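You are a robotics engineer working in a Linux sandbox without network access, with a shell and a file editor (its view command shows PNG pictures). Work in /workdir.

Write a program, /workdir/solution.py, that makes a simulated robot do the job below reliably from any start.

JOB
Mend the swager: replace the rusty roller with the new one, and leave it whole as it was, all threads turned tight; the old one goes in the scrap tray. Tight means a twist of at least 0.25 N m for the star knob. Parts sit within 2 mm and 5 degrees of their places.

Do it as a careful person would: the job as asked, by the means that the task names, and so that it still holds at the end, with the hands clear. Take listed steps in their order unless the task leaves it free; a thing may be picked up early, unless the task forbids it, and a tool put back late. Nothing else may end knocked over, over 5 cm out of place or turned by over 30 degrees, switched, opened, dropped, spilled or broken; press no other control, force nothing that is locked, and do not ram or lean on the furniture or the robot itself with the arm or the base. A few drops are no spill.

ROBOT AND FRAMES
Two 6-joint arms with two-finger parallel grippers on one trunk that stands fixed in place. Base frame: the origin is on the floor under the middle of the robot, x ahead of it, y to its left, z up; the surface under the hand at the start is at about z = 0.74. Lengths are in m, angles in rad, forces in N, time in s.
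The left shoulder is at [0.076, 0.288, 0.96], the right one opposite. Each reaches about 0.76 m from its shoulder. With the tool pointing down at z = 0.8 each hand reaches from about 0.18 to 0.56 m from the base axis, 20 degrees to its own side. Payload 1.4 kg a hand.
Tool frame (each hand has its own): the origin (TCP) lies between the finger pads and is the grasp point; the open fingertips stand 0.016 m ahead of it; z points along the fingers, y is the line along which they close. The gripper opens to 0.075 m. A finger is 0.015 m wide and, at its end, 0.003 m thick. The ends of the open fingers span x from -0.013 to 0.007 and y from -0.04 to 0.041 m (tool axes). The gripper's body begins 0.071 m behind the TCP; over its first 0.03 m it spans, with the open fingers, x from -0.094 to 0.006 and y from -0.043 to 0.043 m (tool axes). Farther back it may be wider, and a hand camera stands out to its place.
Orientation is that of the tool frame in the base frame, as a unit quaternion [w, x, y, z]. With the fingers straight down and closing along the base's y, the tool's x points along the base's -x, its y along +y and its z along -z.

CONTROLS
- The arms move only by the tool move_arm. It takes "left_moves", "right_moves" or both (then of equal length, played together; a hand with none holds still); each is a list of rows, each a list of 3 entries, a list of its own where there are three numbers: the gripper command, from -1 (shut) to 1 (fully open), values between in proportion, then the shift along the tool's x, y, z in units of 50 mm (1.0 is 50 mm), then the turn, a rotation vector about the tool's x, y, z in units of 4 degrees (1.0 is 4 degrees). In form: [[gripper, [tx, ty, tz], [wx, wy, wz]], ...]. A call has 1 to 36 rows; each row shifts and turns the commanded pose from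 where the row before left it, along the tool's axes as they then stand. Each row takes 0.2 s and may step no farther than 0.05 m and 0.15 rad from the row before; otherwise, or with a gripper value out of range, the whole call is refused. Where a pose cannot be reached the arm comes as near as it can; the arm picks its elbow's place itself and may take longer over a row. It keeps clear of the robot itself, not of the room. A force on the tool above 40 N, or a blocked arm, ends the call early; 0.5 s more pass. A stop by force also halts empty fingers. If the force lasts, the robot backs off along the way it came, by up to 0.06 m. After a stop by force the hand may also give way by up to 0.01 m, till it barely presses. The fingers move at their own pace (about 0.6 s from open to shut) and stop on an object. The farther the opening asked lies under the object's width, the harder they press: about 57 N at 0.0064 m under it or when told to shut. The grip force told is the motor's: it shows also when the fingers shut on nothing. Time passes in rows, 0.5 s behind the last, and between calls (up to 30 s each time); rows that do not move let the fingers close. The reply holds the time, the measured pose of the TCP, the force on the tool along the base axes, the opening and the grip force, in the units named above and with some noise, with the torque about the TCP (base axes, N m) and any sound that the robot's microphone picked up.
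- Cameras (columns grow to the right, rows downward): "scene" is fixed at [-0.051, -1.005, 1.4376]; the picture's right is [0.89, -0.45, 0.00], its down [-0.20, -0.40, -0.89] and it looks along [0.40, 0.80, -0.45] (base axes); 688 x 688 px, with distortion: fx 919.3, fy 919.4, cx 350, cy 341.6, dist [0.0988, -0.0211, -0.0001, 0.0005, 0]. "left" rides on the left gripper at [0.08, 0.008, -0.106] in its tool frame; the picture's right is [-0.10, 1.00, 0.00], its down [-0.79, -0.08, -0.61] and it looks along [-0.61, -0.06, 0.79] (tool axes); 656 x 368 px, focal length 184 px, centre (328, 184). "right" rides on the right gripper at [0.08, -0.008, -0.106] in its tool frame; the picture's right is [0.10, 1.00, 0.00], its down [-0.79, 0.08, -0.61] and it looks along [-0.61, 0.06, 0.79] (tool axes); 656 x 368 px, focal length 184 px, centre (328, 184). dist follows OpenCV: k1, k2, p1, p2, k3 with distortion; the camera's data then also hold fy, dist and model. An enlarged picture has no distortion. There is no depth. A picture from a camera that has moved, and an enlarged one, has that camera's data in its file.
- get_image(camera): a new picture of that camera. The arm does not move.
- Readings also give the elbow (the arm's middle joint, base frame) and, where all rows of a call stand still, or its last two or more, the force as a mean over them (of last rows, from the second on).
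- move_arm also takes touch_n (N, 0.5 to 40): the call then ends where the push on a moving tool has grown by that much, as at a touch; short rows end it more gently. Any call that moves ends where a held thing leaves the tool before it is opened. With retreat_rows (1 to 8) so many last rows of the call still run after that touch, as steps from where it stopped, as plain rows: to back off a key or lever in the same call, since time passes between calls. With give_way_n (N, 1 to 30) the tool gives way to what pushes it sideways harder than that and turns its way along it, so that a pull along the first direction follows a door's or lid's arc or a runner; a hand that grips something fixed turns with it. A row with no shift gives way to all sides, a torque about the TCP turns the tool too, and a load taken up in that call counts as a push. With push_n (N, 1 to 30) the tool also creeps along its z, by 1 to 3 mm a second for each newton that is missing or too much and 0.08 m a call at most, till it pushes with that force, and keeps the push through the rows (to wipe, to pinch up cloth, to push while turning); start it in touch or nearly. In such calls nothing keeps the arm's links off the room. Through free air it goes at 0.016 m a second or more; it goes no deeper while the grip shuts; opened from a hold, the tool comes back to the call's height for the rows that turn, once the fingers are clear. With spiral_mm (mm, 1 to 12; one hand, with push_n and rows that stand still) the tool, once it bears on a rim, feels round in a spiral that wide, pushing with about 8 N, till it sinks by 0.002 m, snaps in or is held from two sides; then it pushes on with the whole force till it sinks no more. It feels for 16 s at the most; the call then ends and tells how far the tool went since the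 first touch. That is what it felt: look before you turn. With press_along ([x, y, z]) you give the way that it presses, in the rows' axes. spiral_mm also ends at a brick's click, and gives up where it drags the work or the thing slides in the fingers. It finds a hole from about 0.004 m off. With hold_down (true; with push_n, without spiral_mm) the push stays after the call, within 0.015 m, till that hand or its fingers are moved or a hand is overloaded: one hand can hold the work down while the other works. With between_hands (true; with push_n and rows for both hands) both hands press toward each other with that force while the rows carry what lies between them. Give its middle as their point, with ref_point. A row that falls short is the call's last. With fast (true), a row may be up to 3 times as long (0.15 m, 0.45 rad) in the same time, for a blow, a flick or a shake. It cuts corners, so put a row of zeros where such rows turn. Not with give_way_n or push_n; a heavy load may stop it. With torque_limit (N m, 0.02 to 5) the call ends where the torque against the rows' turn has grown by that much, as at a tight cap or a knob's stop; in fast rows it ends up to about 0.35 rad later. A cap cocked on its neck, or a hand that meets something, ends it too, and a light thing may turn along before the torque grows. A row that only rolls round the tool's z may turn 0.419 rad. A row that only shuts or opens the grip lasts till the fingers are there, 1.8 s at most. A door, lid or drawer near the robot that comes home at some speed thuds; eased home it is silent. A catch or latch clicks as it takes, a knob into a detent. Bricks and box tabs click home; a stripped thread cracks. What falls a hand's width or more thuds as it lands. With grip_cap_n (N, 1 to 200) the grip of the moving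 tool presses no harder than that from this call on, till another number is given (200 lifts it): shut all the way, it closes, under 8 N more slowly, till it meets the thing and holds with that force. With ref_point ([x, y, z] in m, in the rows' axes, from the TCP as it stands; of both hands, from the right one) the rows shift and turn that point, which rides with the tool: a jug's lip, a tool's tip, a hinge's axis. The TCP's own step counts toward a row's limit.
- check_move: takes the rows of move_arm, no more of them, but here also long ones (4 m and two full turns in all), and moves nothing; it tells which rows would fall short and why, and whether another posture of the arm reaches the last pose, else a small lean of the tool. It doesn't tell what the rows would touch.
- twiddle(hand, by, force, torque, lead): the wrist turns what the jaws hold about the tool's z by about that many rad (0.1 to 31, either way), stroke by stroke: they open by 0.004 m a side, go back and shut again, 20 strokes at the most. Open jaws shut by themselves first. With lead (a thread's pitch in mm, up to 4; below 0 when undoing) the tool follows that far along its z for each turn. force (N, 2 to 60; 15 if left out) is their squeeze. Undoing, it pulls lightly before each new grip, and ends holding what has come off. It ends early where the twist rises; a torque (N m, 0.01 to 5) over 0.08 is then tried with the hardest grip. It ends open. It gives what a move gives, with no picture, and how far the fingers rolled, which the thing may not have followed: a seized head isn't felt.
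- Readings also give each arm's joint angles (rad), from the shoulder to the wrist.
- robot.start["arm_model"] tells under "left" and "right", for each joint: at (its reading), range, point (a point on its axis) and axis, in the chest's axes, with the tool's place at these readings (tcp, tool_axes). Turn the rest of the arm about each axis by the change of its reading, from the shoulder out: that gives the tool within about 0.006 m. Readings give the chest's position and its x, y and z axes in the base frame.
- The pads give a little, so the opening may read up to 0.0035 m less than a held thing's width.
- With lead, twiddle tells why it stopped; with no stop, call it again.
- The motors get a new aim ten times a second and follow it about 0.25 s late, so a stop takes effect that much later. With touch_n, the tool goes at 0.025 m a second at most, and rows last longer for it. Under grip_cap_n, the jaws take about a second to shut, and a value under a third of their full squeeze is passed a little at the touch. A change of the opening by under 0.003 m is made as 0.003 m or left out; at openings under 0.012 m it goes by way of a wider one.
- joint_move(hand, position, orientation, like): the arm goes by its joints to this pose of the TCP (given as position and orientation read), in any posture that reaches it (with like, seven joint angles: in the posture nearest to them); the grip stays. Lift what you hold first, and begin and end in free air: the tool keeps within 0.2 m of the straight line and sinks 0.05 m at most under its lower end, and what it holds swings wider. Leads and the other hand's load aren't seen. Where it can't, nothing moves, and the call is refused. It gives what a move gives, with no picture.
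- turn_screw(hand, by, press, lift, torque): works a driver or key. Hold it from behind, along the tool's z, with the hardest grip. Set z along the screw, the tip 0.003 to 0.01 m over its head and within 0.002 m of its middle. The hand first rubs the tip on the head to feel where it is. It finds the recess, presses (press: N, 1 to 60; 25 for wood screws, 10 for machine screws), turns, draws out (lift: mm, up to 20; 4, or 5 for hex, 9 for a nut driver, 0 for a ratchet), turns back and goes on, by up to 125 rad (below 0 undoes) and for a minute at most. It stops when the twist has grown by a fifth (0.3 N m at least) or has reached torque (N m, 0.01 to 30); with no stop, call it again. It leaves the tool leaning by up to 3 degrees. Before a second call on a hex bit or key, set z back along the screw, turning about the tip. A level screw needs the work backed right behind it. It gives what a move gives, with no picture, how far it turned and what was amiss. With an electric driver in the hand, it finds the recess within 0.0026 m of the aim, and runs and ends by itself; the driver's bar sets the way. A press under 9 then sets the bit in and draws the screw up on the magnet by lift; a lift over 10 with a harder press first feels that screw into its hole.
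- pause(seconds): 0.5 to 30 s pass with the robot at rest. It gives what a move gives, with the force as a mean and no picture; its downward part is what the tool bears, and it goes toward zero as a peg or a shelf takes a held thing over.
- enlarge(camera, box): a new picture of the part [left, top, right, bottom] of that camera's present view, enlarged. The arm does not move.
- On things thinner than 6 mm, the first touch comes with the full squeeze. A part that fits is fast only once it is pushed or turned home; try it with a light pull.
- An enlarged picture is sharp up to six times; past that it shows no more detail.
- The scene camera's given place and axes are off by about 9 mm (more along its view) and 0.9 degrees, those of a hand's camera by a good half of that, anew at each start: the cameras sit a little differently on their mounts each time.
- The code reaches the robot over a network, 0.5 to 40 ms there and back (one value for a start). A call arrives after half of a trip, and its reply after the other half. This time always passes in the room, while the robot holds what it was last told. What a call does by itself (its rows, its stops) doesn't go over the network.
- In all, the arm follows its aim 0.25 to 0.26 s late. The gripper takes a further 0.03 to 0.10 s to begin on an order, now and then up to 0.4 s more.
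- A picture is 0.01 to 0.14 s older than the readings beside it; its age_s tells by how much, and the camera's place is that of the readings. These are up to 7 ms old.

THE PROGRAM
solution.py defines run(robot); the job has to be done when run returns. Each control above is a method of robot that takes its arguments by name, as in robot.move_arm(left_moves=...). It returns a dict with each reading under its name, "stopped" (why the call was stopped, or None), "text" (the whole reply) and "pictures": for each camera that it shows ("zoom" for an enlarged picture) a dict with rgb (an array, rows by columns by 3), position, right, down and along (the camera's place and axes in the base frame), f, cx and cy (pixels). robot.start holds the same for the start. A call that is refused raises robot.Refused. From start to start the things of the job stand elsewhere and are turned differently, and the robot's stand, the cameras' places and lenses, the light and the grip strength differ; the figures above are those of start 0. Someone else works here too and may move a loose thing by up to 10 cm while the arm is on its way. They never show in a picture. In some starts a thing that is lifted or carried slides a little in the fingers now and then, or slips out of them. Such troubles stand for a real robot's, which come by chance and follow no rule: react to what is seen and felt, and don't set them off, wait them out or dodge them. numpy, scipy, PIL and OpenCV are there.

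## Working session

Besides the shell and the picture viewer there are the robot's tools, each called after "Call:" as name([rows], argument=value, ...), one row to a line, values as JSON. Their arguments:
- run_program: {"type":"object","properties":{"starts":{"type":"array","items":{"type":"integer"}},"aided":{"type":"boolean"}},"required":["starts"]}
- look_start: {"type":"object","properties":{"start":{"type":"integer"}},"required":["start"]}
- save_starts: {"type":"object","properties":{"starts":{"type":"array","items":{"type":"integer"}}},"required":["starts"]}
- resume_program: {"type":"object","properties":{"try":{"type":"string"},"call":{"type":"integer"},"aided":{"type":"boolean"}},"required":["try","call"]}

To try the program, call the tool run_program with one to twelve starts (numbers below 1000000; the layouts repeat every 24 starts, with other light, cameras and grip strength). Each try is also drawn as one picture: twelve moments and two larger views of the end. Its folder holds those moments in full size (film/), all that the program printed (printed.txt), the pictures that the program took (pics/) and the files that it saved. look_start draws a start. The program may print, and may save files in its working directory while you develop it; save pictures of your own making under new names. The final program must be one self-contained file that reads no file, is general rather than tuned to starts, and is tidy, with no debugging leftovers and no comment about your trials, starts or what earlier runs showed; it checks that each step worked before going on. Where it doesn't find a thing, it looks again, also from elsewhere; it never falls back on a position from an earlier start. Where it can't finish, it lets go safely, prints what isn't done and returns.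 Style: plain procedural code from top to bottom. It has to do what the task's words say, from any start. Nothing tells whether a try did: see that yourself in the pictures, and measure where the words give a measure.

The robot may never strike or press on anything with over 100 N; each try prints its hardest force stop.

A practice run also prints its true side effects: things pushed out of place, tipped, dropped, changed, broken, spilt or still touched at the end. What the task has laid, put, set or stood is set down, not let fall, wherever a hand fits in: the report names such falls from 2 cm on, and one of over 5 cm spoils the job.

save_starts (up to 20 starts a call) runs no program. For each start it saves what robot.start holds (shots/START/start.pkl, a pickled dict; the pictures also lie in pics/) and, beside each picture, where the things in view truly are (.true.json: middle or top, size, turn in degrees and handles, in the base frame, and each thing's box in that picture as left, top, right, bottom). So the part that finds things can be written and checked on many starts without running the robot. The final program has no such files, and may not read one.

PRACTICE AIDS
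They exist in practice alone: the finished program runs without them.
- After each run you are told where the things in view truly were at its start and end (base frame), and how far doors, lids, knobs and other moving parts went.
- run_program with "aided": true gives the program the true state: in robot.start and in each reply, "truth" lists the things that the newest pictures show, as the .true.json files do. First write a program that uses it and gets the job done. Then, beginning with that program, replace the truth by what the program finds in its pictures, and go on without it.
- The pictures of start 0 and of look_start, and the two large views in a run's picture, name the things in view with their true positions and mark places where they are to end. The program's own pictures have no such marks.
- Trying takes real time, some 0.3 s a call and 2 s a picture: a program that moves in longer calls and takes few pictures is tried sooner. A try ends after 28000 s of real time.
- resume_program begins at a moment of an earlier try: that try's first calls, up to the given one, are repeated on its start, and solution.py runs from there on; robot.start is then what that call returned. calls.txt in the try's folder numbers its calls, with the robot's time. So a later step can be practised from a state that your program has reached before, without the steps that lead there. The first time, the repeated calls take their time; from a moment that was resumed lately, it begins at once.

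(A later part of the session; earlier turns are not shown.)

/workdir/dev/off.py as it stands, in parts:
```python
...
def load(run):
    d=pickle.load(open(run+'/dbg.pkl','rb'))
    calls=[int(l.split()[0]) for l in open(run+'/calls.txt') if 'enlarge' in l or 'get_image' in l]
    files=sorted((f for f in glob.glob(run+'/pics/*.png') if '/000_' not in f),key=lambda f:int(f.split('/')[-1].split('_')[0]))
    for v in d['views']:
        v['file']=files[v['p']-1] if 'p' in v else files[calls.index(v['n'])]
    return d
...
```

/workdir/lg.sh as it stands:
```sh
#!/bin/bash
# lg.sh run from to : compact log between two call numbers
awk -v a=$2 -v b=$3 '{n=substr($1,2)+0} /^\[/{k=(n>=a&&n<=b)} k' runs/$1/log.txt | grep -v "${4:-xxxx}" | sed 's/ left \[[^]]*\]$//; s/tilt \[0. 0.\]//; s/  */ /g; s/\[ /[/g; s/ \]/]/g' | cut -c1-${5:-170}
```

```bash
cd /workdir; cat src/50_survey.py src/60_parts.py
```

```text
# ---------------------------------------------------------------- getting the bearings

# Hand poses (x, y, z, yaw, tilt) that overlook the bench; the first is where an idle hand waits.
LOOKOUTS = [(0.27, 0.40, 1.0, 0.0, 0.1), (0.30, 0.14, 1.0, -0.35, 0.3), (0.44, 0.30, 1.0, -0.6, 0.3),
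            (0.44, 0.08, 0.99, -0.3, 0.5)]
COLOUR_OF = {name: HUES[shape[0]["colour"]] for name, shape in SHAPES.items()}
TELLTALE = dict(COLOUR_OF, knob="deep red", spacer="black", disc="bright white")


def seats(side):
    """Where the swager's parts sit when the rusty roller is on this side (+1 or -1)."""
    y = side * POST_SPACING
    return {"black roller": pose([0, -y, 0.040]), "far collar": pose([0, -y, 0.064]),
            "rusty roller": pose([0, y, 0.040]), "collar": pose([0, y, 0.064]),
            "disc": pose([0, 0, 0.040]), "spacer": pose([0, 0, 0.083]),
            "bar": yawed([0, 0, 0.0978], np.pi / 2), "knob": pose([0, 0, 0.1078])}


def robot_pose(arm, x, y, z, yaw, tilt):
    """A hand pose given in the robot's frame, mirrored for the right arm."""
    return robot_frame(arm) @ hand_pose(np.array([x, arm["sign"] * y, z]), arm["sign"] * yaw, tilt)


def calibrate_camera(arm):
    """Finds the camera's place on the hand from its view of the fingers."""
    for x, y in ((0.27, 0.30), (0.28, 0.38), (0.27, 0.22)):
        go(arm, robot_pose(arm, x, y, 0.92, 0.1, -0.1), 0.04)
        view = photograph(arm, apply(tool_pose(arm), [[0, -0.06, -0.02], [0, 0.06, -0.02], [0, 0, 0.03]]), 20)
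        slide_onto(view, GRIPPER[:2], 70)
        tips = [((name,), np.array([1e-6, 2e-4, 1e-6, 1e-6, 1e-6, 1e-6])) for name in GRIPPER[:2]]
        view["poses"]["palm"] = view["poses"]["finger+"] @ pose([0, -arm["width"] / 2, 0])
        shares, _ = fit(view, [(GRIPPER[::-1], spread(8, 8, 0.25, 0.25))] + tips, (24, 16, 10, 6, 4, 3, 2))
        if min(shares[name][0] for name in GRIPPER[:2]) > 0.55:
            arm["mount"] = inverse(view["poses"]["palm"])
            return
    raise Trouble("the %s camera does not see its fingers" % arm["side"])


def sight_swager(arm, view, rough=False):
    """Measures the hand's true pose against the swager and corrects the arm's errors."""
    fixed = ["base"] + [name for name in mounted if name != "knob"]
    groups = [(fixed, spread(30, 30, 6, 6) if rough else spread(4, 4, 1.5, 1.5))]
    groups += [([name], spread(0.4, 0.15, 0.1, 0.3)) for name in fixed[1:]]
    if rough:
        slide_onto(view, ["base"] + list(mounted), 60)
    shares, firmness = fit(view, groups, (20, 14, 10, 6, 4, 3, 2) if rough else (10, 6, 4, 3, 2))
    if overall(shares) < 0.55 or sum(count for _, count in shares.values()) < 40:
        expect(view, arm)
        return not rough and sight_swager(arm, view, True)
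    tool = inverse(view["poses"]["base"]) @ inverse(arm["mount"])
    lever = -np.eye(6)
    lever[:3, 3:] = np.cross(np.eye(3), tool[:3, 3]).T
    blur = np.diag(spread(0.15, 0.15, 0.05, 0.05) ** 2)
    weight = 0.3 * lever.T @ firmness @ lever
    learn_errors(arm, tool, np.linalg.solve(np.eye(6) + weight @ blur, weight))
    expect(view, arm)
    return True


def swager_corners():
    return np.array(mirrored([(0.056, 0.04, 0.01), (0.03, 0.112, 0.01), (0.016, 0.096, 0.11), (0.02, 0.02, 0.135)]))


def find_swager(arm):
    """Finds the swager by its blue base and yellow bar, and ties the arm to the swager's frame."""
    for y, yaw in ((0.14, -0.35), (0.05, -0.6), (0.25, 0.0)):
        go(arm, robot_pose(arm, 0.29, y, 1.0, yaw, 0.3), 0.04)
        known = dict(things)
        things.clear()
        view = photograph(arm)
        things.update(known)
        blue = [on_level(view, pixels, 0.025).mean(0) for pixels in patches(view, "blue", 150)]
        for pixels in patches(view, "yellow", 150):
            bar = on_level(view, pixels, 0.105)
            yaw = wrapped(long_axis(bar) - np.pi / 2, np.pi)
            along = bar[:, :2] @ [-np.sin(yaw), np.cos(yaw)]
            middle = np.median(bar, axis=0) + np.array([-np.sin(yaw), np.cos(yaw), 0]) * (
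                np.percentile(along, [1, 99]).mean() - np.median(along))
            if np.ptp(along) < 0.13 or not any(np.linalg.norm((middle - b)[:2]) < 0.09 for b in blue):
                continue
            before = arm["errors"].copy()
            arm["errors"][:6] = gap(np.eye(4), inverse(yawed(middle * [1, 1, 0], yaw)) @ twist(before[:6]))
            close = photograph(arm, swager_corners(), 25)
            if sight_swager(arm, close, True):
                return close
            arm["errors"] = before
    raise Trouble("the swager was not found")


def coverage(view, name, colour):
    """The share of a thing's expected pixels that have this colour, and their number."""
    pixels, names, colours = sketch(view, 4)
    chosen = pixels[(names == name) & (colours != HUES.index("steel"))]
    fitting = likeness(view["features"][chosen[:, 1], chosen[:, 0]], HUES.index(colour))
    return fitting.sum() / max(len(chosen), 1), len(chosen)


def rest(arm):
    home = robot_pose(arm, *LOOKOUTS[0])
    if np.linalg.norm(gap(aimed_pose(arm), home)) > 0.05:
        travel(arm, home)


def give_room(arm):
    rest(arms["right" if arm["side"] == "left" else "left"])


def measure(view, name, leeway, span=0):
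    """Fits one thing to the view; returns the share of its outline that was found."""
    if span:
        slide_onto(view, [name], span)
    share, count = fit(view, [([name], leeway)], (20, 14, 10, 6, 4, 3, 2))[0][name]
    return share * (count >= 12)


def look_at(arm, name, guess, doubt=0.01):
    """Looks closely at where a thing should be standing; notes its place if it is there."""
    before, things[name] = things.get(name), guess
    view = photograph(arm, corners_of(name, guess), 12 + 1200 * doubt)
    period = np.pi if name == "tray" else PARTS[name]["period"]
    leeway = spread(1000 * doubt, 2, 0.7, 15 * (period > 0))
    span = int(1.5 * doubt * view["f"] / view["poses"][name][2, 3])
    results = []
    for yaw in (0, 0.35, -0.35) if name == "knob" else (0,):
        expect(view, arm)
        view["poses"][name] = view["poses"][name] @ yawed([0, 0, 0], yaw)
        share = measure(view, name, leeway, span)
        results.append((share * (coverage(view, name, COLOUR_OF[name])[0] > 0.4), yaw, view["poses"][name]))
    share, _, seen = max(results)
    seen = view["eye"] @ seen
    if share > 0.5 and abs(seen[2, 3] - guess[2, 3]) < 0.012:
        things[name] = yawed(seen[:3, 3], heading(seen[:, 0]))
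        return True
    del things[name]
    if before is not None:
        things[name] = before
    return False


def guesses(view, name):
    """Places on the bench where patches of a thing's colour lie that nothing else accounts for."""
    if "drawn" not in view:
        view["drawn"] = sketch(view, 2)[1]
    alike = [other for other in view["poses"] if other != name and (
        TELLTALE[other] == TELLTALE[name] or other in mounted or other in GRIPPER)]
    known = cv2.resize(np.isin(view["drawn"], alike).astype(np.uint8), view["rgb"].shape[1::-1])
    size = np.ptp(corners_of(name, np.eye(4)), axis=0)
    found = []
    for pixels in patches(view, TELLTALE[name], 20, cv2.dilate(known, np.ones((7, 7), np.uint8)) == 0):
        points = on_level(view, pixels, size[2] / 2)
        (x, y), sides, angle = cv2.minAreaRect(points[:, :2].astype(np.float32))
        yaw = np.radians(angle + 90 * (sides[1] > sides[0]))
        if -0.26 < x < 0.3 and abs(y) < 0.65 and 0.4 * size[0] < max(sides) < 1.5 * size[0] + 3 * size[2]:
            found.append((abs(np.log(max(sides) / size[0])), len(found), yawed([x, y, 0], yaw)))
    return [place for _, _, place in sorted(found)[:3]]


def apart(a, b):
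    return np.linalg.norm(a[:2, 3] - b[:2, 3])


def review(arm):
    """Notes the new places of loose things in view that have been moved; tells if there are any."""
    view, changed = photograph(arm), False
    for name in ("tray", *PARTS):
        if name in things and name not in mounted and things[name][2, 3] < 0.02:
            before = things[name]
            if any(0.03 < apart(guess, before) < 0.14 and look_at(arm, name, guess, 0.025)
                   for guess in guesses(view, name)):
                changed = changed or apart(things[name], before) > 0.02
    return changed


def search(name):
    """Looks for a loose thing, from where the hands are and then from one lookout after another."""
    last = things.pop(name, pose([0, -1 if name == "tray" else 1, 0]))
    for lookout in [None] + LOOKOUTS:
        for arm in sorted(arms.values(), key=lambda arm: -arm["sign"] * last[1, 3]):
            if lookout:
                give_room(arm)
                travel(arm, robot_pose(arm, *lookout))
            places = sorted(guesses(photograph(arm), name), key=lambda guess: apart(guess, last))
            if any(look_at(arm, name, guess, 0.025) for guess in places):
                return
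    raise Trouble("the %s was not found" % name)


def get_bearings(robot):
    """Calibrates both hands and finds the swager, its rusty roller, the new roller and the tray."""
    for side in ("left", "right"):
        arms[side] = new_arm(robot, side)
    mounted.update(seats(1))
    things.update(mounted, base=np.eye(4))
    for arm in arms.values():
        tool = tool_pose(arm)
        go(arm, raised(tool, max(0.19 - tool[2, 3], 0)), 0.04)
        calibrate_camera(arm)
    rust = {1: 0.0, -1: 0.0}
    for arm in (arms["right"], arms["left"]):
        view = find_swager(arm)
        rust[1] += np.prod(coverage(view, "rusty roller", "rust"))
        rust[-1] += np.prod(coverage(view, "black roller", "rust"))
        go(arm, robot_pose(arm, *LOOKOUTS[0]), 0.04)
    mounted.update(seats(max(rust, key=rust.get)))
    things.update(mounted)
    search("tray")
    search("new roller")


# ---------------------------------------------------------------- handling the parts

PITCH = 0.0015
THREAD_START = 0.117
SHOULDER = 0.097


def sight(arm):
    if not sight_swager(arm, photograph(arm, swager_corners())):
        raise Trouble("the swager is not to be made out")


def held_pose(arm):
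    return tool_pose(arm) @ arm["grasp"]


def look_at_held(arm):
    """Measures how the part lies in the fingers."""
    name = arm["held"]
    view = photograph(arm, corners_of(name, held_pose(arm)), 14)
    for slide, turning in ((1.5, 2.0), (6.0, 12.0)):
        expect(view, arm)
        leeway = np.r_[np.array([slide, 0.3, slide]) / 1000, np.radians([0.7, turning, 0.7 * (PARTS[name]["period"] > 0)])]
        if measure(view, name, leeway + 1e-6) > 0.6:
            arm["grasp"] = arm["mount"] @ view["poses"][name]
            return True
    return False


def approach(name, goal):
    """Brings an open hand round a part, after a last look at it; returns the arm."""
    for _ in range(4):
        planned = things[name]
        _, arm, tool = plan(name, planned, goal)
        if arm is None:
            raise Trouble("no hand can take the " + name)
        give_room(arm)
        arm["opening"] = opening_for(name)
        above = corners_of(name, planned)[:, 2].max() + 0.022 - hand_angles(tool)[0][2]
        travel(arm, raised(tool, above))
        if on_post(planned):
            sight(arm)
        elif review(arm):
            continue
        if (name == "knob" or name not in mounted) and not look_at(arm, name, planned):
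            raise Astray(name, "is not where it was")
        if apart(things[name], planned) < 0.012:
            _, yaw, tilt = hand_angles(tool)
            period = PARTS[name]["period"]
            yaw += wrapped(heading(things[name][:, 0]) - yaw, period) if period else 0
            things[name] = yawed(things[name][:3, 3], yaw)
            tool = things[name] @ inverse(grasp_at(name, tilt))
            arm["aim"] = arm["joints"]
            go(arm, raised(tool, above - 0.015))
            arm["aim"] = arm["joints"]
            go(arm, raised(tool, 0.002), 0.01)
            settle(arm, tool, 0.0012, 4)
            return arm
    raise Trouble("the %s does not stay in one place" % name)


def grip(arm, name):
    """Shuts the fingers and checks that they hold the part."""
    set_fingers(arm, 0)
    if not -0.004 < arm["width"] - PARTS[name]["width"] < 0.002:
        set_fingers(arm, opening_for(name))
        go(arm, raised(aimed_pose(arm), 0.04))
        raise Astray(name, "is not between the fingers")


def take_hold(arm, name, place):
    arm["held"], arm["grasp"] = name, inverse(tool_pose(arm)) @ place
    arm["grasp"][1, 3] = 0
    del things[name]
    mounted.pop(name, None)


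def let_go(arm, place):
    """Eases off, opens the fingers and lifts the hand clear of the part at this place."""
    name, arm["held"] = arm["held"], None
    things[name] = place
    go(arm, raised(tool_pose(arm), -0.001))
    set_fingers(arm, opening_for(name))
    top = max(corners_of(name, place)[:, 2].max(), PARTS[name]["entry"] - 0.03 if on_post(place) else 0)
    go(arm, raised(aimed_pose(arm), top + 0.022 - hand_angles(aimed_pose(arm))[0][2]), 0.012)


def swing(arm, end, lift, step=0.14, **options):
    """Turns the hand about the stud to the heading end, pulling or pushing lightly by lift."""
    start = raised(aimed_pose(arm), lift)
    angle = wrapped(end - hand_angles(start)[1])
    path = [yawed([0, 0, PITCH * a / (2 * np.pi)], a) @ start
            for a in np.linspace(0, angle, int(abs(angle) / step) + 2)]
    return follow(arm, path, **options)


def regrip_knob(arm, end, height, tilt):
    """Opens the fingers, swings them round the knob to the heading end and shuts them again."""
    go(arm, tool_pose(arm))
    set_fingers(arm, opening_for("knob") + 0.006)
    arm["aim"] = arm["joints"]
    tip = PARTS["knob"]["grip"] + [0, 0, height]
    follow(arm, [hand_pose(tip, yaw, tilt) for yaw in np.linspace(wrapped(hand_angles(tool_pose(arm))[1]), end, 17)[1:]])
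    grip(arm, "knob")


def unscrew_knob(arm):
    """Turns the gripped knob stroke by stroke under a light pull until it comes off."""
    end = bearing(arm, np.zeros(3)) + STROKE / 2
    tilt = hand_angles(tool_pose(arm))[2]
    for _ in range(40):
        before, turned = tool_pose(arm), end - heading(things["knob"][:, 0])
        swing(arm, end, 0.013)
        height = things["knob"][2, 3] + PITCH * turned / (2 * np.pi)
        things["knob"] = yawed([0, 0, height], end)
        if tool_pose(arm)[2, 3] - before[2, 3] > 0.006:
            return raised(things["knob"], tool_pose(arm)[2, 3] - before[2, 3])
        things["knob"] = yawed([0, 0, height], end - STROKE)
        regrip_knob(arm, end - STROKE, height, tilt)
    raise Trouble("the knob does not come off")


def pick(name, goal):
    """Takes a part off its post or off the bench; returns the arm that holds it."""
    arm = approach(name, goal)
    grip(arm, name)
    place = unscrew_knob(arm) if name == "knob" and name in mounted else things[name]
    take_hold(arm, name, place)
    go(arm, raised(aimed_pose(arm), clear_height(name, place) + 0.004), 0.008)
    for _ in range(4):
        if not on_post(place) or held_pose(arm)[2, 3] > PARTS[name]["entry"] + 0.004:
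            look_at_held(arm)
            return arm
        go(arm, raised(aimed_pose(arm), 0.015), 0.005)
    raise Trouble("the %s sticks on its post" % name)


def set_down(arm, place):
    """Lowers the held part from above until it stands at a place, and checks that it does."""
    name = arm["held"]
    look_at_held(arm)
    tool = place @ inverse(arm["grasp"])
    arm["aim"] = arm["joints"]
    go(arm, raised(tool, 0.006), 0.01)
    for depth in (0.006, 0.012, 0.018):
        go(arm, raised(tool, -depth), 0.005)
        if tool_pose(arm)[2, 3] - aimed_pose(arm)[2, 3] > 0.005:
            break
    stands = held_pose(arm)
    let_go(arm, yawed([*stands[:2, 3], place[2, 3]], heading(stands[:, 0])))
    if not look_at(arm, name, things[name], 0.006):
        raise Astray(name, "does not stand where it was put")


def park(arm, goal):
    """Stands the held part on a free place of the bench."""
    name = arm["held"]
    for _ in range(3):
        place = parking_pose(arm, name, arm["grasp"], goal) @ arm["grasp"]
        travel(arm, raised(place, 0.05) @ inverse(arm["grasp"]))
        if not review(arm):
            break
    set_down(arm, place)


def aim_at(arm, goal):
    """The goal of the held part, turned to the heading that suits the arm best."""
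    name = arm["held"]
    tool = best_pose(arm, name, arm["grasp"], goal, maps_for(name))[1]
    if tool is None:
        raise Trouble("the %s cannot be brought to its place" % name)
    return tool @ arm["grasp"]


def scrap(arm):
    """Stands the held roller in the middle of the tray."""
    for _ in range(4):
        place = aim_at(arm, raised(things["tray"], 0.004))
        travel(arm, raised(place, 0.06) @ inverse(arm["grasp"]))
        if not look_at(arm, "tray", things["tray"], 0.015):
            search("tray")
        elif apart(things["tray"], place) < 0.02:
            break
    set_down(arm, raised(place, things["tray"][2, 3] + 0.004 - place[2, 3]))


def line_up(arm, seat, height):
    """Holds the part at a height over its seat, measured against the swager."""
    for _ in range(3):
        look_at_held(arm)
        sight(arm)
        miss = apart(held_pose(arm), seat)
        settle(arm, raised(seat, height - seat[2, 3]) @ inverse(arm["grasp"]), 0.0006, 5)
        if miss < 0.003:
            break


def slide_down(arm, seat):
    """Lowers the held part onto its post in short steps; tells whether it reached the seat."""
    for _ in range(12):
        height = (aimed_pose(arm) @ arm["grasp"])[2, 3]
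        go(arm, raised(aimed_pose(arm), max(-0.014, seat[2, 3] - 0.008 - height)), 0.004)
        if held_pose(arm)[2, 3] < seat[2, 3] + 0.0025:
            return True
        if tool_pose(arm)[2, 3] - aimed_pose(arm)[2, 3] > 0.008:
            break
    return False


def feel_for_hole(arm):
    down = tool_pose(arm)[2, :3] * -1
    send(arm, still(arm, 3), push_n=8, spiral_mm=5, press_along=down.tolist())


def mount(arm, seat):
    name = arm["held"]
    seat, entry = aim_at(arm, seat), PARTS[name]["entry"]
    stop = raised(seat, THREAD_START - seat[2, 3]) if name == "knob" else seat
    travel(arm, raised(seat, entry + 0.014 - seat[2, 3]) @ inverse(arm["grasp"]))
    for _ in range(4):
        mark('line up ' + name)
        line_up(arm, seat, SHOULDER + 0.006 if name in ("disc", "spacer") else entry + 0.006)
        line_up(arm, seat, SHOULDER + 0.006 if name in ("disc", "spacer") else entry + 0.006)
        if slide_down(arm, stop):
            break
        feel_for_hole(arm)
        if slide_down(arm, stop):
            break
        go(arm, raised(tool_pose(arm), entry + 0.012 - held_pose(arm)[2, 3]), 0.008)
    else:
        raise Trouble("the %s does not go onto its post" % name)
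    if name == "knob":
        mark('thread')
        screw_on_knob(arm)
    let_go(arm, seat)
    mounted[name] = seat
    sight(arm)
    look_at(arm, name, seat, 0.003)
    things[name] = seat


def screw_on_knob(arm):
    """Turns the knob down its thread until it is tight."""
    start = bearing(arm, np.zeros(3)) + STROKE / 2
    tilt, height = hand_angles(tool_pose(arm))[2], THREAD_START
    swing(arm, start, 0)
    st(arm, 'back')
    arm["held"] = None
    for count in range(30):
        stopped = swing(arm, start - STROKE, -0.006 * (count > 0), 0.14 if count < 14 else 0.07, torque_limit=0.2)
        st(arm, 'stroke %d %s' % (count, truth('knob')))
        if stopped:
            mark('stopped')
            if count > 10:
                break
        height = max(height - PITCH / 3, 0.1078)
        regrip_knob(arm, start, height, tilt)
        if count % 4 == 0:
            photograph(arm, corners_of('knob', pose([0, 0, height])))
        mark('stroke %d' % count)
    for _ in range(8):
        if arm['torque'][2] > 0.4:
            break
        swing(arm, hand_angles(aimed_pose(arm))[1] - 0.05, 0)
        send(arm, still(arm, 3))
        st(arm, 'tighten, lag %.1f' % np.degrees(wrapped(hand_angles(tool_pose(arm))[1] - hand_angles(aimed_pose(arm))[1])))
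    arm["held"] = "knob"
```

```bash
cd /workdir; cat src/90_run.py dev/debug.py dev/off.py dev/sub.py; ls dev; ls runs/017_start1 | head -20
```

```text
# ---------------------------------------------------------------- the job

def goal_of(name):
    if name == "rusty roller":
        return raised(things["tray"], 0.004)
    return memory["seats"]["rusty roller" if name == "new roller" else name]


def scrapped():
    """Whether the rusty roller lies inside the tray."""
    return (np.abs(apply(inverse(things["tray"]), things["rusty roller"][:3, 3])) < (0.06, 0.045, 0.02)).all()


def take_off(name):
    park(pick(name, None), goal_of(name))


def deliver(name):
    """Brings a part to its goal; where one grasp will not do, by way of the bench."""
    if plan(name, things[name], goal_of(name))[0] > 1.5:
        take_off(name)
    arm = pick(name, goal_of(name))
    if name == "rusty roller":
        scrap(arm)
    else:
        mount(arm, goal_of(name))


memory = {}
STACK = ["disc", "spacer", "collar", "bar", "knob"]


def next_step():
    """What the state of things calls for: a step and the part that it is for."""
    if "rusty roller" in mounted:
        for name in reversed(STACK):
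            if name in mounted:
                return take_off, name
    if not scrapped():
        return deliver, "rusty roller"
    for name in ["new roller"] + STACK:
        if name not in mounted:
            return deliver, name
    return None, None


def run(robot):
    if 'RESUME' in globals():
        restore(robot)
    else:
        get_bearings(robot)
        memory["seats"] = dict(mounted)
    for _ in range(20):
        step, name = next_step()
        if step is None:
            break
        mark(step.__name__ + ' ' + name)
        try:
            step(name)
        except Astray as astray:
            log("ASTRAY The %s %s." % astray.args)
            mark('astray')
            if astray.args[0] not in mounted:
                search(astray.args[0])
    for arm in arms.values():
        rest(arm)

# ======== development only
import pickle, time, traceback
np.set_printoptions(precision=2, suppress=True, linewidth=200)
DBG = dict(n=0, p=0, truth={}, S=None, clock=0, sight=[], views=[], marks={}, calls=[])
def mmdeg(six): return np.r_[six[:3]*1000, np.degrees(six[3:])].round(2)
class Spy:
    def __init__(s, r): s.r=r; s.start=r.start; s.Refused=r.Refused; s.note(r.start)
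    def note(s, rep):
        for t in rep.get('truth', []):
            if 'centre' in t:
                n=t['name']
                if n=='bronze collar' and DBG['S'] is not None and abs(t['centre'][1]-DBG['S'][1]+.078)<.004 and abs(t['centre'][0]-DBG['S'][0])<.004: continue
                DBG['truth'][n]=t
                if n=='black roller' and DBG['S'] is None: DBG['S']=np.array(t['centre'])+[0,.078,-.052]
    def __getattr__(s, k):
        f=getattr(s.r,k)
        def g(**kw):
            rep=f(**kw); DBG['calls'].append((k,kw,{a:b for a,b in rep.items() if a not in ('pictures','truth')})); DBG['n']+=1; DBG['p']+=k in ('get_image','enlarge'); s.note(rep); DBG['clock']=rep.get('clock',DBG['clock']); DBG['last']=rep
            extra=[l for l in rep['text'].split('\n') if not l.startswith(('left','right','chest','clock')) and 'times; it has' not in l]
            if rep['stopped'] or (extra and k not in ('get_image','enlarge')): log('  !',k,{a:b for a,b in kw.items() if 'moves' not in a},rep['stopped'],extra)
            return rep
        return g
LOG=[]
def log(*a): LOG.append(' '.join(map(str,(f"[{DBG['n']} {DBG['clock']:.0f}s]",)+a)))
TN={'knob':'star knob','bar':'bridge bar','disc':'beading disc','spacer':'ring spacer','collar':'bronze collar','tray':'scrap tray'}
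def truth(name):
    t=DBG['truth'].get(TN.get(name,name))
    return None if t is None or DBG['S'] is None else ((np.array(t['centre'])-DBG['S'])*1000).round(1).tolist()+[t['yaw'],t['tilt']]
_fit=fit
def fit(view, groups, *a, **k):
    p0={n:p.copy() for n,p in view['poses'].items()}
    res=_fit(view, groups, *a, **k); n0=groups[0][0][0]
    if DBG.get('verbose',1)>1: log('   fit',n0,mmdeg(gap(np.eye(4),inverse(p0[n0])@view['poses'][n0])),'f%.0f'%view['f'],' '.join(f"{n.replace(' ','_')}:{s:.2f}/{c}" for n,(s,c) in res[0].items() if c))
    DBG['views'].append(dict(n=DBG['n'],p=view.get('p',DBG['p']),rgb=view['rgb'],f=view['f'],centre=view['centre'],eye=view['eye'],before=p0,poses=dict(view['poses']),groups=groups,truth={n:truth(n) for n in SHAPES}))
    return res
_photo=photograph
def photograph(arm,*a,**k):
    view=_photo(arm,*a,**k); view['p']=DBG['p']
    DBG['views'].append(dict(n=DBG['n'],p=DBG['p'],rgb=None,f=view['f'],centre=view['centre'],eye=view['eye'],before=dict(view['poses']),poses=dict(view['poses']),groups=None,side=arm['side'],truth={n:truth(n) for n in SHAPES}))
    return view
_learn=learn_errors
def learn_errors(arm, tool, weight):
    e=gap(tool_pose(arm),tool); _learn(arm,tool,weight)
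    DBG['sight'].append(dict(side=arm['side'],joints=arm['joints'].copy(),tool=tool,weight=weight,held=arm['held'],n=DBG['n']))
    if DBG.get('verbose',1): log('   sight',arm['side'],'innov',mmdeg(e),'left',mmdeg(gap(tool_pose(arm),tool)))
STATE=('things','mounted','memory')
def snapshot():
    return pickle.dumps(dict(arms={h:{k:v for k,v in a.items() if k!='robot'} for h,a in arms.items()},S=DBG['S'],n=DBG['n'],truth=DBG['truth'],**{k:globals()[k] for k in STATE if k in globals()}))
def mark(tag):
    DBG['marks'][DBG['n']]=(tag,snapshot()); log('==',tag)
def restore(robot):
    import base64,zlib
    d=pickle.loads(zlib.decompress(base64.b64decode(RESUME))); DBG['S']=d['S']; DBG['n']=d['n']; DBG['truth']={**d.get('truth',{}),**DBG['truth']}
    for h,a in d['arms'].items(): arms[h]=dict(a,robot=robot)
    for k in STATE:
        if k in d: globals()[k].clear(); globals()[k].update(d[k])
def st(arm,tag):
    tip,yaw,tilt=hand_angles(tool_pose(arm))
    log(tag,'tip',(tip*1000).round(1),'yaw %.1f tilt %.1f'%(np.degrees(wrapped(yaw)),np.degrees(tilt)),'w %.1f'%(arm['width']*1000),'F',arm['force'],'T',arm['torque'])
_run=run
def run(robot):
    t=time.time()
    try: _run(Spy(robot))
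    except Exception as e: log(traceback.format_exc()); print('EXC',repr(e),[f.name for f in traceback.extract_tb(e.__traceback__)][2:])
    imgs={}
    for v in DBG['views']: imgs[v['n']]=v.pop('rgb')
    pickle.dump(dict(views=DBG['views'],sight=DBG['sight'],S=DBG['S'],things=things,mounted=mounted,marks=DBG['marks'],calls=DBG['calls'],state=snapshot()),open('dbg.pkl','wb'))
    log('real time',round(time.time()-t)); open('log.txt','w').write('\n'.join(LOG)+'\n')
    for l in [l for l in LOG if 'ASTRAY' in l][:4]: print(l[:100])
MID={'knob':14.2,'bar':5,'collar':16.5,'spacer':7,'disc':21.5,'rusty roller':12,'new roller':12,'tray':12}
def vs(name,P):
    t=truth(name); c=apply(P,[0,0,MID[name]/1000])*1000
    return f"{name} est {c.round(1)} tilt {np.degrees(P[2,:2]).round(1)} yaw {np.degrees(heading(P[:,0])):.0f}"+('' if t is None else f" true {t} err {(c-t[:3]).round(1)}")
def wrap(fn,after):
    f=globals()[fn]
    def g(*a,**k):
        r=f(*a,**k); after(r,*a); return r
    globals()[fn]=g
def lastfit():
    return DBG.get('shares')
_fit2=fit
def fit(view,groups,*a,**k):
    r=_fit2(view,groups,*a,**k); DBG['shares']=' '.join(f"{n[:5]}:{s:.2f}/{c}" for n,(s,c) in r[0].items() if c); return r
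wrap('look_at',lambda r,arm,name,*a: log('look_at',r,lastfit(),vs(name,things.get(name,a[0]))))
wrap('look_at_held',lambda r,arm: log('held',r,lastfit(),vs(arm['held'],held_pose(arm))))
wrap('line_up',lambda r,arm,*a: log('lined',vs(arm['held'],held_pose(arm))))
wrap('slide_down',lambda r,arm,seat: log('slid',r,'lag %.1f'%(1000*(tool_pose(arm)[2,3]-aimed_pose(arm)[2,3])),vs(arm['held'],held_pose(arm))))
wrap('review',lambda r,arm: r and log('REVIEW changed'))
wrap('pick',lambda arm,*a: log('lifted, sag',mmdeg(gap(aimed_pose(arm),tool_pose(arm))),'F',arm['force']))
wrap('travel',lambda r,arm,*a: arm['held'] and log('   carried, sag',mmdeg(gap(aimed_pose(arm),tool_pose(arm)))))
wrap('let_go',lambda r,arm,*a: log('   let go, lag',mmdeg(gap(aimed_pose(arm),tool_pose(arm)))))
wrap('approach',lambda arm,*a: st(arm,'approached '+arm['side']))
wrap('take_hold',lambda r,arm,*a: st(arm,'hold'))
wrap('feel_for_hole',lambda r,arm,*a: st(arm,'felt'))
# offline helpers: exec the sources, rebuild views from saved pictures
import glob, json, pickle, sys
import numpy as np, cv2
from PIL import Image
exec(''.join(open(f).read() for f in sorted(glob.glob('/workdir/src/*.py'))))
np.set_printoptions(precision=2, suppress=True, linewidth=200)
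def mmdeg(six): return np.r_[six[:3]*1000, np.degrees(six[3:])].round(2)
def overlay(view, names=None, k=2, reach=3):
    im=cv2.resize(view['rgb'],None,fx=k,fy=k,interpolation=cv2.INTER_CUBIC)
    im=np.clip(im*(115/max(np.median(im),30)),0,255).astype(np.uint8)
    m=outline(view,set(view['poses']) if names is None else names)
    if len(m['points']):
        off,r=find_edges(view,m,reach)
        for uv,o,w in zip(m['pixels'],off,r):
            c=(0,255,0) if w>.1 and abs(o)<1.3 else ((255,0,255) if w>.1 else (0,255,255))
            cv2.circle(im,tuple(np.rint(((uv+.5)*k-.5)*8).astype(int)),7,c,-1,cv2.LINE_AA,3)
    return im
def load(run):
    d=pickle.load(open(run+'/dbg.pkl','rb'))
    calls=[int(l.split()[0]) for l in open(run+'/calls.txt') if 'enlarge' in l or 'get_image' in l]
    files=sorted((f for f in glob.glob(run+'/pics/*.png') if '/000_' not in f),key=lambda f:int(f.split('/')[-1].split('_')[0]))
    for v in d['views']:
        v['file']=files[v['p']-1] if 'p' in v else files[calls.index(v['n'])]
    return d
def pic(v, before=False):
    w=dict(v); w['rgb']=np.array(Image.open(v['file']).convert('RGB')); w['poses']=dict(v['before' if before else 'poses']); balance(w); return w
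def save(ims,name='/tmp/a.png',cols=1):
    if not isinstance(ims,list): ims=[ims]
    while len(ims)%cols: ims.append(np.zeros_like(ims[0]))
    Image.fromarray(np.vstack([np.hstack(ims[i:i+cols]) for i in range(0,len(ims),cols)])).save(name)
def state(run,call=None):
    d=pickle.load(open(run+'/dbg.pkl','rb')); s=pickle.loads(d['state'] if call is None else d['marks'][call][1])
    arms.clear(); arms.update(s['arms'])
    for k in ('things','mounted','memory'): globals()[k].clear(); globals()[k].update(s[k])
    return s
def sub(p,a,b):
    p='/workdir/src/'+p if not p.startswith(('/','dev','src')) else p
    s=open(p).read(); assert s.count(a)==1,(p,s.count(a),a); open(p,'w').write(s.replace(a,b))
def cut(p,a,b,new):
    p='/workdir/src/'+p if not p.startswith(('/','dev','src')) else p
    s=open(p).read(); i=s.index(a); j=len(s) if b is None else s.index(b,i+1); open(p,'w').write(s[:i]+new+s[j:])
cal0.py
cs.py
debug.py
e1.py
e2.py
e3.py
fin.py
fv.py
geo.py
geo2.py
kin.py
off.py
plot.py
q.py
rect.py
st.py
stiff.py
sub.py
t_fin.py
t_plan.py
t_reach.py
v0.py
x1.py
x2.py
x3.py
x4.py
calls.txt
dbg.pkl
film
film.png
log.txt
pics
printed.txt
solution.py
```

```bash
cd /workdir; for r in 1 5 8; do echo == $r; grep -n "==" runs/017_start$r/log.txt | tail -8 | cut -c1-100; done; ./lg.sh 017_start1 385 480 'sight' 200 | head -60
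```

```text
== 1
141:[338 473s] == line up collar
152:[361 492s] == deliver bar
161:[374 510s] == line up bar
174:[390 520s] == deliver knob
184:[404 537s] == line up knob
195:[418 564s] == line up knob
208:[441 599s] == line up knob
221:[463 632s] == line up knob
== 5
170:[386 526s] == line up bar
183:[407 541s] == deliver knob
190:[418 561s] == line up knob
203:[440 590s] == thread
207:[448 606s] == astray
210:[452 606s] == deliver knob
213:[455 611s] == astray
222:[480 639s] == deliver knob
== 8
196:[426 600s] == astray
198:[428 600s] == deliver bar
205:[440 612s] == line up bar
218:[460 627s] == deliver knob
227:[473 645s] == line up knob
240:[489 673s] == line up knob
253:[511 706s] == line up knob
266:[533 740s] == line up knob
[385 517s] slid True lag 6.9 bar est [-0.3 0.3 101.7] tilt [0.2 0.2] yaw -90 true [0.0, 0.0, 103.0, -90.0, 0] err [-0.3 0.3 -1.3]
[388 520s] let go, lag [-3.6 1.22 -10.48 0.5 0.8 -0.05]
[390 520s] look_at True bar:0.99/154 bar est [-0.2 -0.1 102.5] yaw -90 true [0.0, 0.0, 103.0, -90.0, 0] err [-0.2 -0.1 -0.5]
[390 520s] == deliver knob
[393 524s] look_at True tray:0.65/173 tray est [-110.8 -184.9 11.7] yaw 117 true [-103.0, -284.0, 12.0, -62.0, 0] err [-7.8 99.1 -0.3]
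[394 524s] look_at False rusty:0.20/71 rusty roller est [-91.3 -298.9 20.2] yaw -61 true [-90.0, -296.0, 16.0, -121.0, 0] err [-1.3 -2.9 4.2]
[394 524s] REVIEW changed
[397 526s] look_at True knob:0.93/148 knob est [-148.7 397.8 16.4] yaw 96 true [-148.0, 390.0, 14.0, 66.0, 0] err [-0.7 7.8 2.4]
[400 530s] approached left tip [-148.4 397.7 15.6] yaw -24.4 tilt 17.1 w 56.7 F [0.6 1.2 0.6] T [0. 0.04 0.03]
[401 531s] hold tip [-147.3 396.6 15.7] yaw -24.1 tilt 17.7 w 40.9 F [0.4 0.4 2.1] T [0.01 0.03 -0.02]
[403 533s] held True knob:0.82/171 knob est [-150. 395. 38.2] tilt [-1.2 0.7] yaw -24 true [-150.0, 388.0, 35.0, 66.0, 1] err [0. 7. 3.2]
[403 533s] lifted, sag [-1.01 -2.84 -2.95 -0.85 0.08 0.23] F [0.1 1.1 -0.4]
[404 537s] carried, sag [1.56 0.05 6.04 -0.77 -0.73 0.4]
[404 537s] == line up knob
[405 537s] held True knob:0.74/171 knob est [1.8 -0.1 156.3] tilt [1. 0.6] yaw -60 true [1.0, -2.0, 156.0, 31.0, 2] err [0.8 1.9 0.3]
[407 538s] lined knob est [-0.2 0.3 143.] tilt [-0. 0.1] yaw -60 true [0.0, -1.0, 142.0, 30.0, 0] err [-0.2 1.3 1.]
[408 538s] held True knob:0.90/39 knob est [-0.2 0.4 143.] tilt [0.2 -0.] yaw -60 true [0.0, -1.0, 142.0, 30.0, 0] err [-0.2 1.4 1.]
[414 543s] lined knob est [0.1 -0.6 141.9] tilt [0.1 0.1] yaw -60 true [1.0, -1.0, 141.0, 30.0, 0] err [-0.9 0.4 0.9]
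[415 544s] slid False lag 9.6 knob est [0.6 -1. 137.5] tilt [0.2 0.1] yaw -60 true [1.0, -1.0, 137.0, 30.0, 0] err [-0.4 0. 0.5]
[416 561s] ! move_arm {'push_n': 8, 'spiral_mm': 5, 'press_along': [0.3192649039319673, 0.02786279660975938, 0.9472558185001531]} None ['the left tool went since the first touch: [0.0008, 0.0005, 0.00
[416 561s] felt tip [2.7 0.3 134.9] yaw -60.7 tilt 21.8 w 40.9 F [-3. 0.5 9.3] T [0.04 0.1 0.03]
[417 563s] slid False lag 12.3 knob est [2.8 1.1 135.4] tilt [3.7 -0.3] yaw -60 true [2.0, -2.0, 137.0, 30.0, 4] err [0.8 3.1 -1.6]
[418 564s] == line up knob
[419 564s] held False knob est [2.3 4.9 136.9] tilt [2.9 -0.6] yaw -60 true [2.0, 3.0, 137.0, 30.0, 3] err [0.3 1.9 -0.1]
[426 569s] held False knob est [0.5 0.8 138.6] tilt [-0.3 0.1] yaw -60 true [2.0, 2.0, 137.0, 31.0, 0] err [-1.5 -1.2 1.6]
[432 574s] lined knob est [-0.1 0.5 141.7] tilt [0.1 0.1] yaw -60 true [0.0, -1.0, 141.0, 30.0, 0] err [-0.1 1.5 0.7]
[433 574s] held False knob est [-0.1 0.5 141.7] tilt [0.1 0.1] yaw -60 true [0.0, -1.0, 141.0, 30.0, 0] err [-0.1 1.5 0.7]
[437 577s] lined knob est [0.5 -0.1 142.5] tilt [0.2 0.1] yaw -60 true [1.0, -1.0, 141.0, 30.0, 0] err [-0.5 0.9 1.5]
[438 579s] slid False lag 8.8 knob est [1.6 -1.2 137.4] tilt [0.7 0.3] yaw -60 true [2.0, -2.0, 137.0, 30.0, 1] err [-0.4 0.8 0.4]
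[439 596s] ! move_arm {'push_n': 8, 'spiral_mm': 5, 'press_along': [0.3262229855780687, 0.024259216869597238, 0.9449815099129745]} None ['the left tool went since the first touch: [0.0009, 0.0003, 0.0
[439 596s] felt tip [3.9 -0.7 134.9] yaw -60.4 tilt 21.5 w 40.9 F [-3.8 0.3 8.2] T [0.06 0.07 0.02]
[440 597s] slid False lag 12.5 knob est [3.8 0.3 135.6] tilt [3.3 -0.5] yaw -60 true [3.0, -2.0, 137.0, 30.0, 4] err [0.8 2.3 -1.4]
[441 599s] == line up knob
[442 599s] held False knob est [3.6 2.3 136.9] tilt [2.5 -0.8] yaw -60 true [3.0, 0.0, 137.0, 30.0, 3] err [0.6 2.3 -0.1]
[448 604s] lined knob est [-1. 2.3 138.8] tilt [-0.7 0.] yaw -60 true [0.0, 3.0, 137.0, 30.0, 1] err [-1. -0.7 1.8]
[449 604s] held False knob est [-1. 2.3 138.8] tilt [-0.7 0.] yaw -60 true [0.0, 3.0, 137.0, 30.0, 1] err [-1. -0.7 1.8]
[456 609s] held False knob est [0.2 0.4 144.] tilt [0.1 0.] yaw -60 true [1.0, 1.0, 143.0, 30.0, 0] err [-0.8 -0.6 1.]
[459 611s] lined knob est [0.1 0.2 141.9] tilt [0.2 0.2] yaw -60 true [1.0, 1.0, 141.0, 30.0, 0] err [-0.9 -0.8 0.9]
[460 612s] slid False lag 9.5 knob est [1.3 -1.4 137.4] tilt [0.7 0.4] yaw -60 true [2.0, -1.0, 137.0, 30.0, 1] err [-0.7 -0.4 0.4]
[461 629s] ! move_arm {'push_n': 8, 'spiral_mm': 5, 'press_along': [0.3271113915584723, 0.02130729811918127, 0.9447455406401979]} None ['the left tool went since the first touch: [0.0009, 0.0003, 0.00
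[461 629s] felt tip [4.4 0.4 134.3] yaw -60.5 tilt 21.8 w 40.9 F [-3.4 1.1 9.1] T [0.05 0.1 0.04]
[462 630s] slid False lag 12.0 knob est [4.3 1.1 135.2] tilt [3.7 -0.4] yaw -60 true [4.0, -1.0, 137.0, 30.0, 4] err [0.3 2.1 -1.8]
[463 632s] == line up knob
[464 632s] held False knob est [4.5 3. 136.6] tilt [2.9 -0.3] yaw -60 true [4.0, 1.0, 137.0, 30.0, 3] err [0.5 2. -0.4]
[471 637s] held False knob est [-1.3 1.9 138.8] tilt [-0.7 0.] yaw -60 true [0.0, 3.0, 137.0, 30.0, 1] err [-1.3 -1.1 1.8]
[478 642s] held False knob est [-0.3 0.3 142.1] tilt [0. -0.] yaw -60 true [0.0, 0.0, 141.0, 30.0, 0] err [-0.3 0.3 1.1]
[480 643s] lined knob est [0.3 -0.1 143.] tilt [0.1 0.1] yaw -60 true [1.0, 0.0, 142.0, 30.0, 0] err [-0.7 -0.1 1.]
```

```bash
cd /workdir; ./lg.sh 017_start1 0 110 'sight' 200 | head -30; ls runs; grep -il "stroke" runs/*/log.txt runs/*/printed.txt | head -20; cat runs/017_start1/printed.txt | head
```

```text
[16 14s] look_at True tray:0.79/166 tray est [-93.6 -295.8 3.7] yaw 118 true [-103.0, -284.0, 12.0, -62.0, 0] err [9.4 -11.8 -8.3]
[18 14s] look_at True new r:0.92/64 new roller est [-17.8 227.8 9.8] yaw 154 true [-17.0, 214.0, 12.0, -156.0, 0] err [-0.8 13.8 -2.2]
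[18 14s] == take_off knob
[21 19s] look_at True knob:0.81/152 knob est [-0.4 0.3 122.1] yaw 0 true [0.0, 0.0, 122.0, -90.0, 0] err [-0.4 0.3 0.1]
[24 22s] approached left tip [-1.1 -0.3 120.9] yaw -60.2 tilt 17.3 w 56.9 F [0.6 -0.8 0.4] T [0.01 -0.03 0.]
003_start11
004_start11
005_start11
005_start5
006_start0
006_start12
006_start16
006_start17
006_start2
006_start22
006_start8
006_start9
007_start11
007_start5
008_start5
009_start5
010_start5
011_start5
012_start5
013_start5
014_start1
014_start2
015_start1
015_start2
015_start5
016_start0
016_start1
016_start13
016_start2
016_start5
016_start8
017_start0
017_start1
017_start13
017_start2
017_start5
017_start8
runs/017_start5/log.txt
runs/011_start5/printed.txt
EXC Trouble('the knob does not go onto its post') ['deliver', 'mount']
```

```bash
cd /workdir; ls shots | head -40; python - <<'E'
import json,glob
f=sorted(glob.glob('shots/1/**/*.true.json',recursive=True)+glob.glob('start0/pics/*.true.json'))
print(f)
for t in json.load(open(f[0])) if f else []:
    print(t)
E
```

```text
0
1
10
11
12
13
14
15
16
17
18
19
2
20
21
22
23
3
4
5
6
7
8
9
['shots/1/pics/000_left.true.json', 'shots/1/pics/000_right.true.json', 'shots/1/pics/000_scene.true.json']
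time_s
things
```

```bash
cd /workdir; python - <<'E'
import json,glob
d=json.load(open('shots/1/pics/000_scene.true.json'))
for t in d['things']: print(json.dumps(t)[:420])
E
grep -i stroke runs/011_start5/printed.txt | head -30 | cut -c1-200; ./lg.sh 017_start1 24 140 'sight' 200 | head; ./lg.sh 017_start5 436 460 'sight' 220
```

```text
{"name": "new roller", "centre": [0.413, 0.264, 0.752], "size": [0.052, 0.052, 0.024], "yaw": -156.0, "tilt": 0, "foot_top_z": [0.74, 0.764], "box": [71, 533, 137, 593]}
{"name": "black roller", "centre": [0.43, -0.028, 0.792], "size": [0.052, 0.052, 0.024], "yaw": -90.0, "tilt": 0, "foot_top_z": [0.78, 0.804], "box": [236, 373, 279, 405]}
{"name": "beading disc", "centre": [0.43, 0.05, 0.801], "size": [0.112, 0.112, 0.043], "yaw": -90.0, "tilt": 0, "foot_top_z": [0.78, 0.823], "box": [188, 382, 271, 448]}
{"name": "ring spacer", "centre": [0.43, 0.05, 0.83], "size": [0.032, 0.032, 0.014], "yaw": -90.0, "tilt": 0, "foot_top_z": [0.823, 0.837], "box": [211, 381, 234, 398]}
{"name": "bronze collar", "centre": [0.43, 0.128, 0.82], "size": [0.024, 0.024, 0.033], "yaw": -90.0, "tilt": 0, "foot_top_z": [0.804, 0.837], "box": [164, 413, 191, 444]}
{"name": "bronze collar", "centre": [0.43, -0.028, 0.82], "size": [0.024, 0.024, 0.033], "yaw": -90.0, "tilt": 0, "foot_top_z": [0.804, 0.837], "box": [247, 358, 267, 385]}
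{"name": "bridge bar", "centre": [0.43, 0.05, 0.843], "size": [0.192, 0.032, 0.01], "yaw": -90.0, "tilt": 0, "foot_top_z": [0.838, 0.848], "box": [151, 341, 275, 420]}
{"name": "star knob", "centre": [0.43, 0.05, 0.862], "size": [0.042, 0.048, 0.028], "yaw": -90.0, "tilt": 0, "foot_top_z": [0.848, 0.876], "box": [196, 341, 238, 377]}
{"name": "rusty roller", "centre": [0.43, 0.128, 0.792], "size": [0.052, 0.052, 0.024], "yaw": -90.0, "tilt": 0, "foot_top_z": [0.78, 0.804], "box": [152, 428, 205, 471]}
{"name": "scrap tray", "top": [0.327, -0.234, 0.744], "size": [0.154, 0.124], "yaw": -62.0}
{"name": "scrap tray", "centre": [0.327, -0.234, 0.752], "size": [0.17, 0.14, 0.025], "yaw": -62.0, "tilt": 0, "foot_top_z": [0.74, 0.765], "box": [345, 340, 397, 405]}
{"name": "leaflet", "centre": [0.689, -0.078, 0.873], "size": [0.42, 0.193, 0.265], "yaw": -82.0, "tilt": 0, "foot_top_z": [0.74, 1.005], "box": [-3, 160, 245, 460]}
[265 417s] == stroke 0
[310 533s] == stroke 15
[24 22s] approached left tip [-1.1 -0.3 120.9] yaw -60.2 tilt 17.3 w 56.9 F [0.6 -0.8 0.4] T [0.01 -0.03 0.]
[116 230s] hold tip [0.1 -0.9 144.4] yaw 25.1 tilt 17.8 w 40.9 F [-2.1 0.8 -0.7] T [0.01 -0.04 -0.01]
[118 231s] held True knob:0.71/190 knob est [-2.4 -3.9 159.] tilt [1.2 -0.5] yaw 27 true [-2.0, -8.0, 158.0, -3.0, 2] err [-0.4 4.1 1.]
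[118 231s] lifted, sag [0.26 -2.2 4.22 -0.18 -0.91 -0.5] F [0.1 0.9 -1.1]
[119 235s] carried, sag [5.13 -0.5 0.95 0.36 -0.85 -0.36]
[121 235s] held True knob:0.83/189 knob est [-154.6 399.5 65.3] tilt [0.1 -0.9] yaw 96 true [-146.0, 391.0, 61.0, 66.0, 1] err [-8.6 8.5 4.3]
[126 242s] let go, lag [-1.29 -1.54 -2.12 -0.18 0.17 -0.06]
[127 242s] look_at True knob:0.92/177 knob est [-157.5 400.1 18.] yaw 97 true [-148.0, 390.0, 14.0, 66.0, 0] err [-9.5 10.1 4.]
[127 242s] == take_off bar
[132 252s] approached left tip [-0.6 13.2 101.6] yaw -90.1 tilt 17.2 w 48.1 F [-0.7 1.3 0.1] T [0.01 0.06 -0.02]
[436 574s] lined knob est [0. 0.3 142.9] tilt [0. 0.1] yaw -60 true [0.0, -2.0, 142.0, -90.0, 2] err [0. 2.3 0.9]
[438 576s] slid False lag 13.5 knob est [5. -3.7 136.9] tilt [1.4 0.7] yaw -60 true [6.0, -5.0, 137.0, -90.0, 1] err [-1. 1.3 -0.1]
[439 588s] ! move_arm {'push_n': 8, 'spiral_mm': 5, 'press_along': [0.6390499301567735, -0.012475775312985833, 0.7690640687205214]} stopped in row 3 (left hand): it sank and bears again, or is held from two sides; the co
[439 588s] felt tip [17.2 -4.8 127.9] yaw -60.0 tilt 45.6 w 40.8 F [0.5 -0.8 -0.6] T [-0.04 -0.04 0.]
[440 590s] slid True lag 3.4 knob est [16.5 -2.7 126.4] tilt [7.1 3.5] yaw -60 true [17.0, -5.0, 126.0, -90.0, 6] err [-0.5 2.3 0.4]
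[440 590s] == thread
[441 593s] back tip [5.4 17.4 126.3] yaw 24.6 tilt 45.7 w 40.8 F [0. 1.4 0.2] T [-0.02 0.05 0.]
[442 597s] stroke 0 [9.0, -16.0, 126.0, -125.0, 6] tip [8.9 -14.5 126.3] yaw -95.1 tilt 45.6 w 40.8 F [0.3 -0.1 1.8] T [0.07 0.05 0.]
[448 606s] ASTRAY The knob is not between the fingers.
[448 606s] == astray
[450 606s] look_at False knob:0.34/53 knob est [257.3 28.1 14.2] yaw 6 true [40.0, -14.0, 90.0, -93.0, 90] err [217.3 42.1 -75.8]
[452 606s] look_at True knob:0.67/27 knob est [138.8 81.7 3.8] yaw 53 true [40.0, -14.0, 90.0, -93.0, 90] err [98.8 95.7 -86.2]
[452 606s] == deliver knob
[455 611s] look_at False knob:0.02/146 knob est [138.8 81.7 3.8] yaw 53 true [45.0, -13.0, 90.0, -103.0, 90] err [93.8 94.7 -86.2]
[455 611s] ASTRAY The knob is not where it was.
[455 611s] == astray
[458 611s] look_at False knob:0.45/31 knob est [152.7 88.5 14.2] yaw 59 true [45.0, -13.0, 90.0, -103.0, 90] err [107.7 101.5 -75.8]
```

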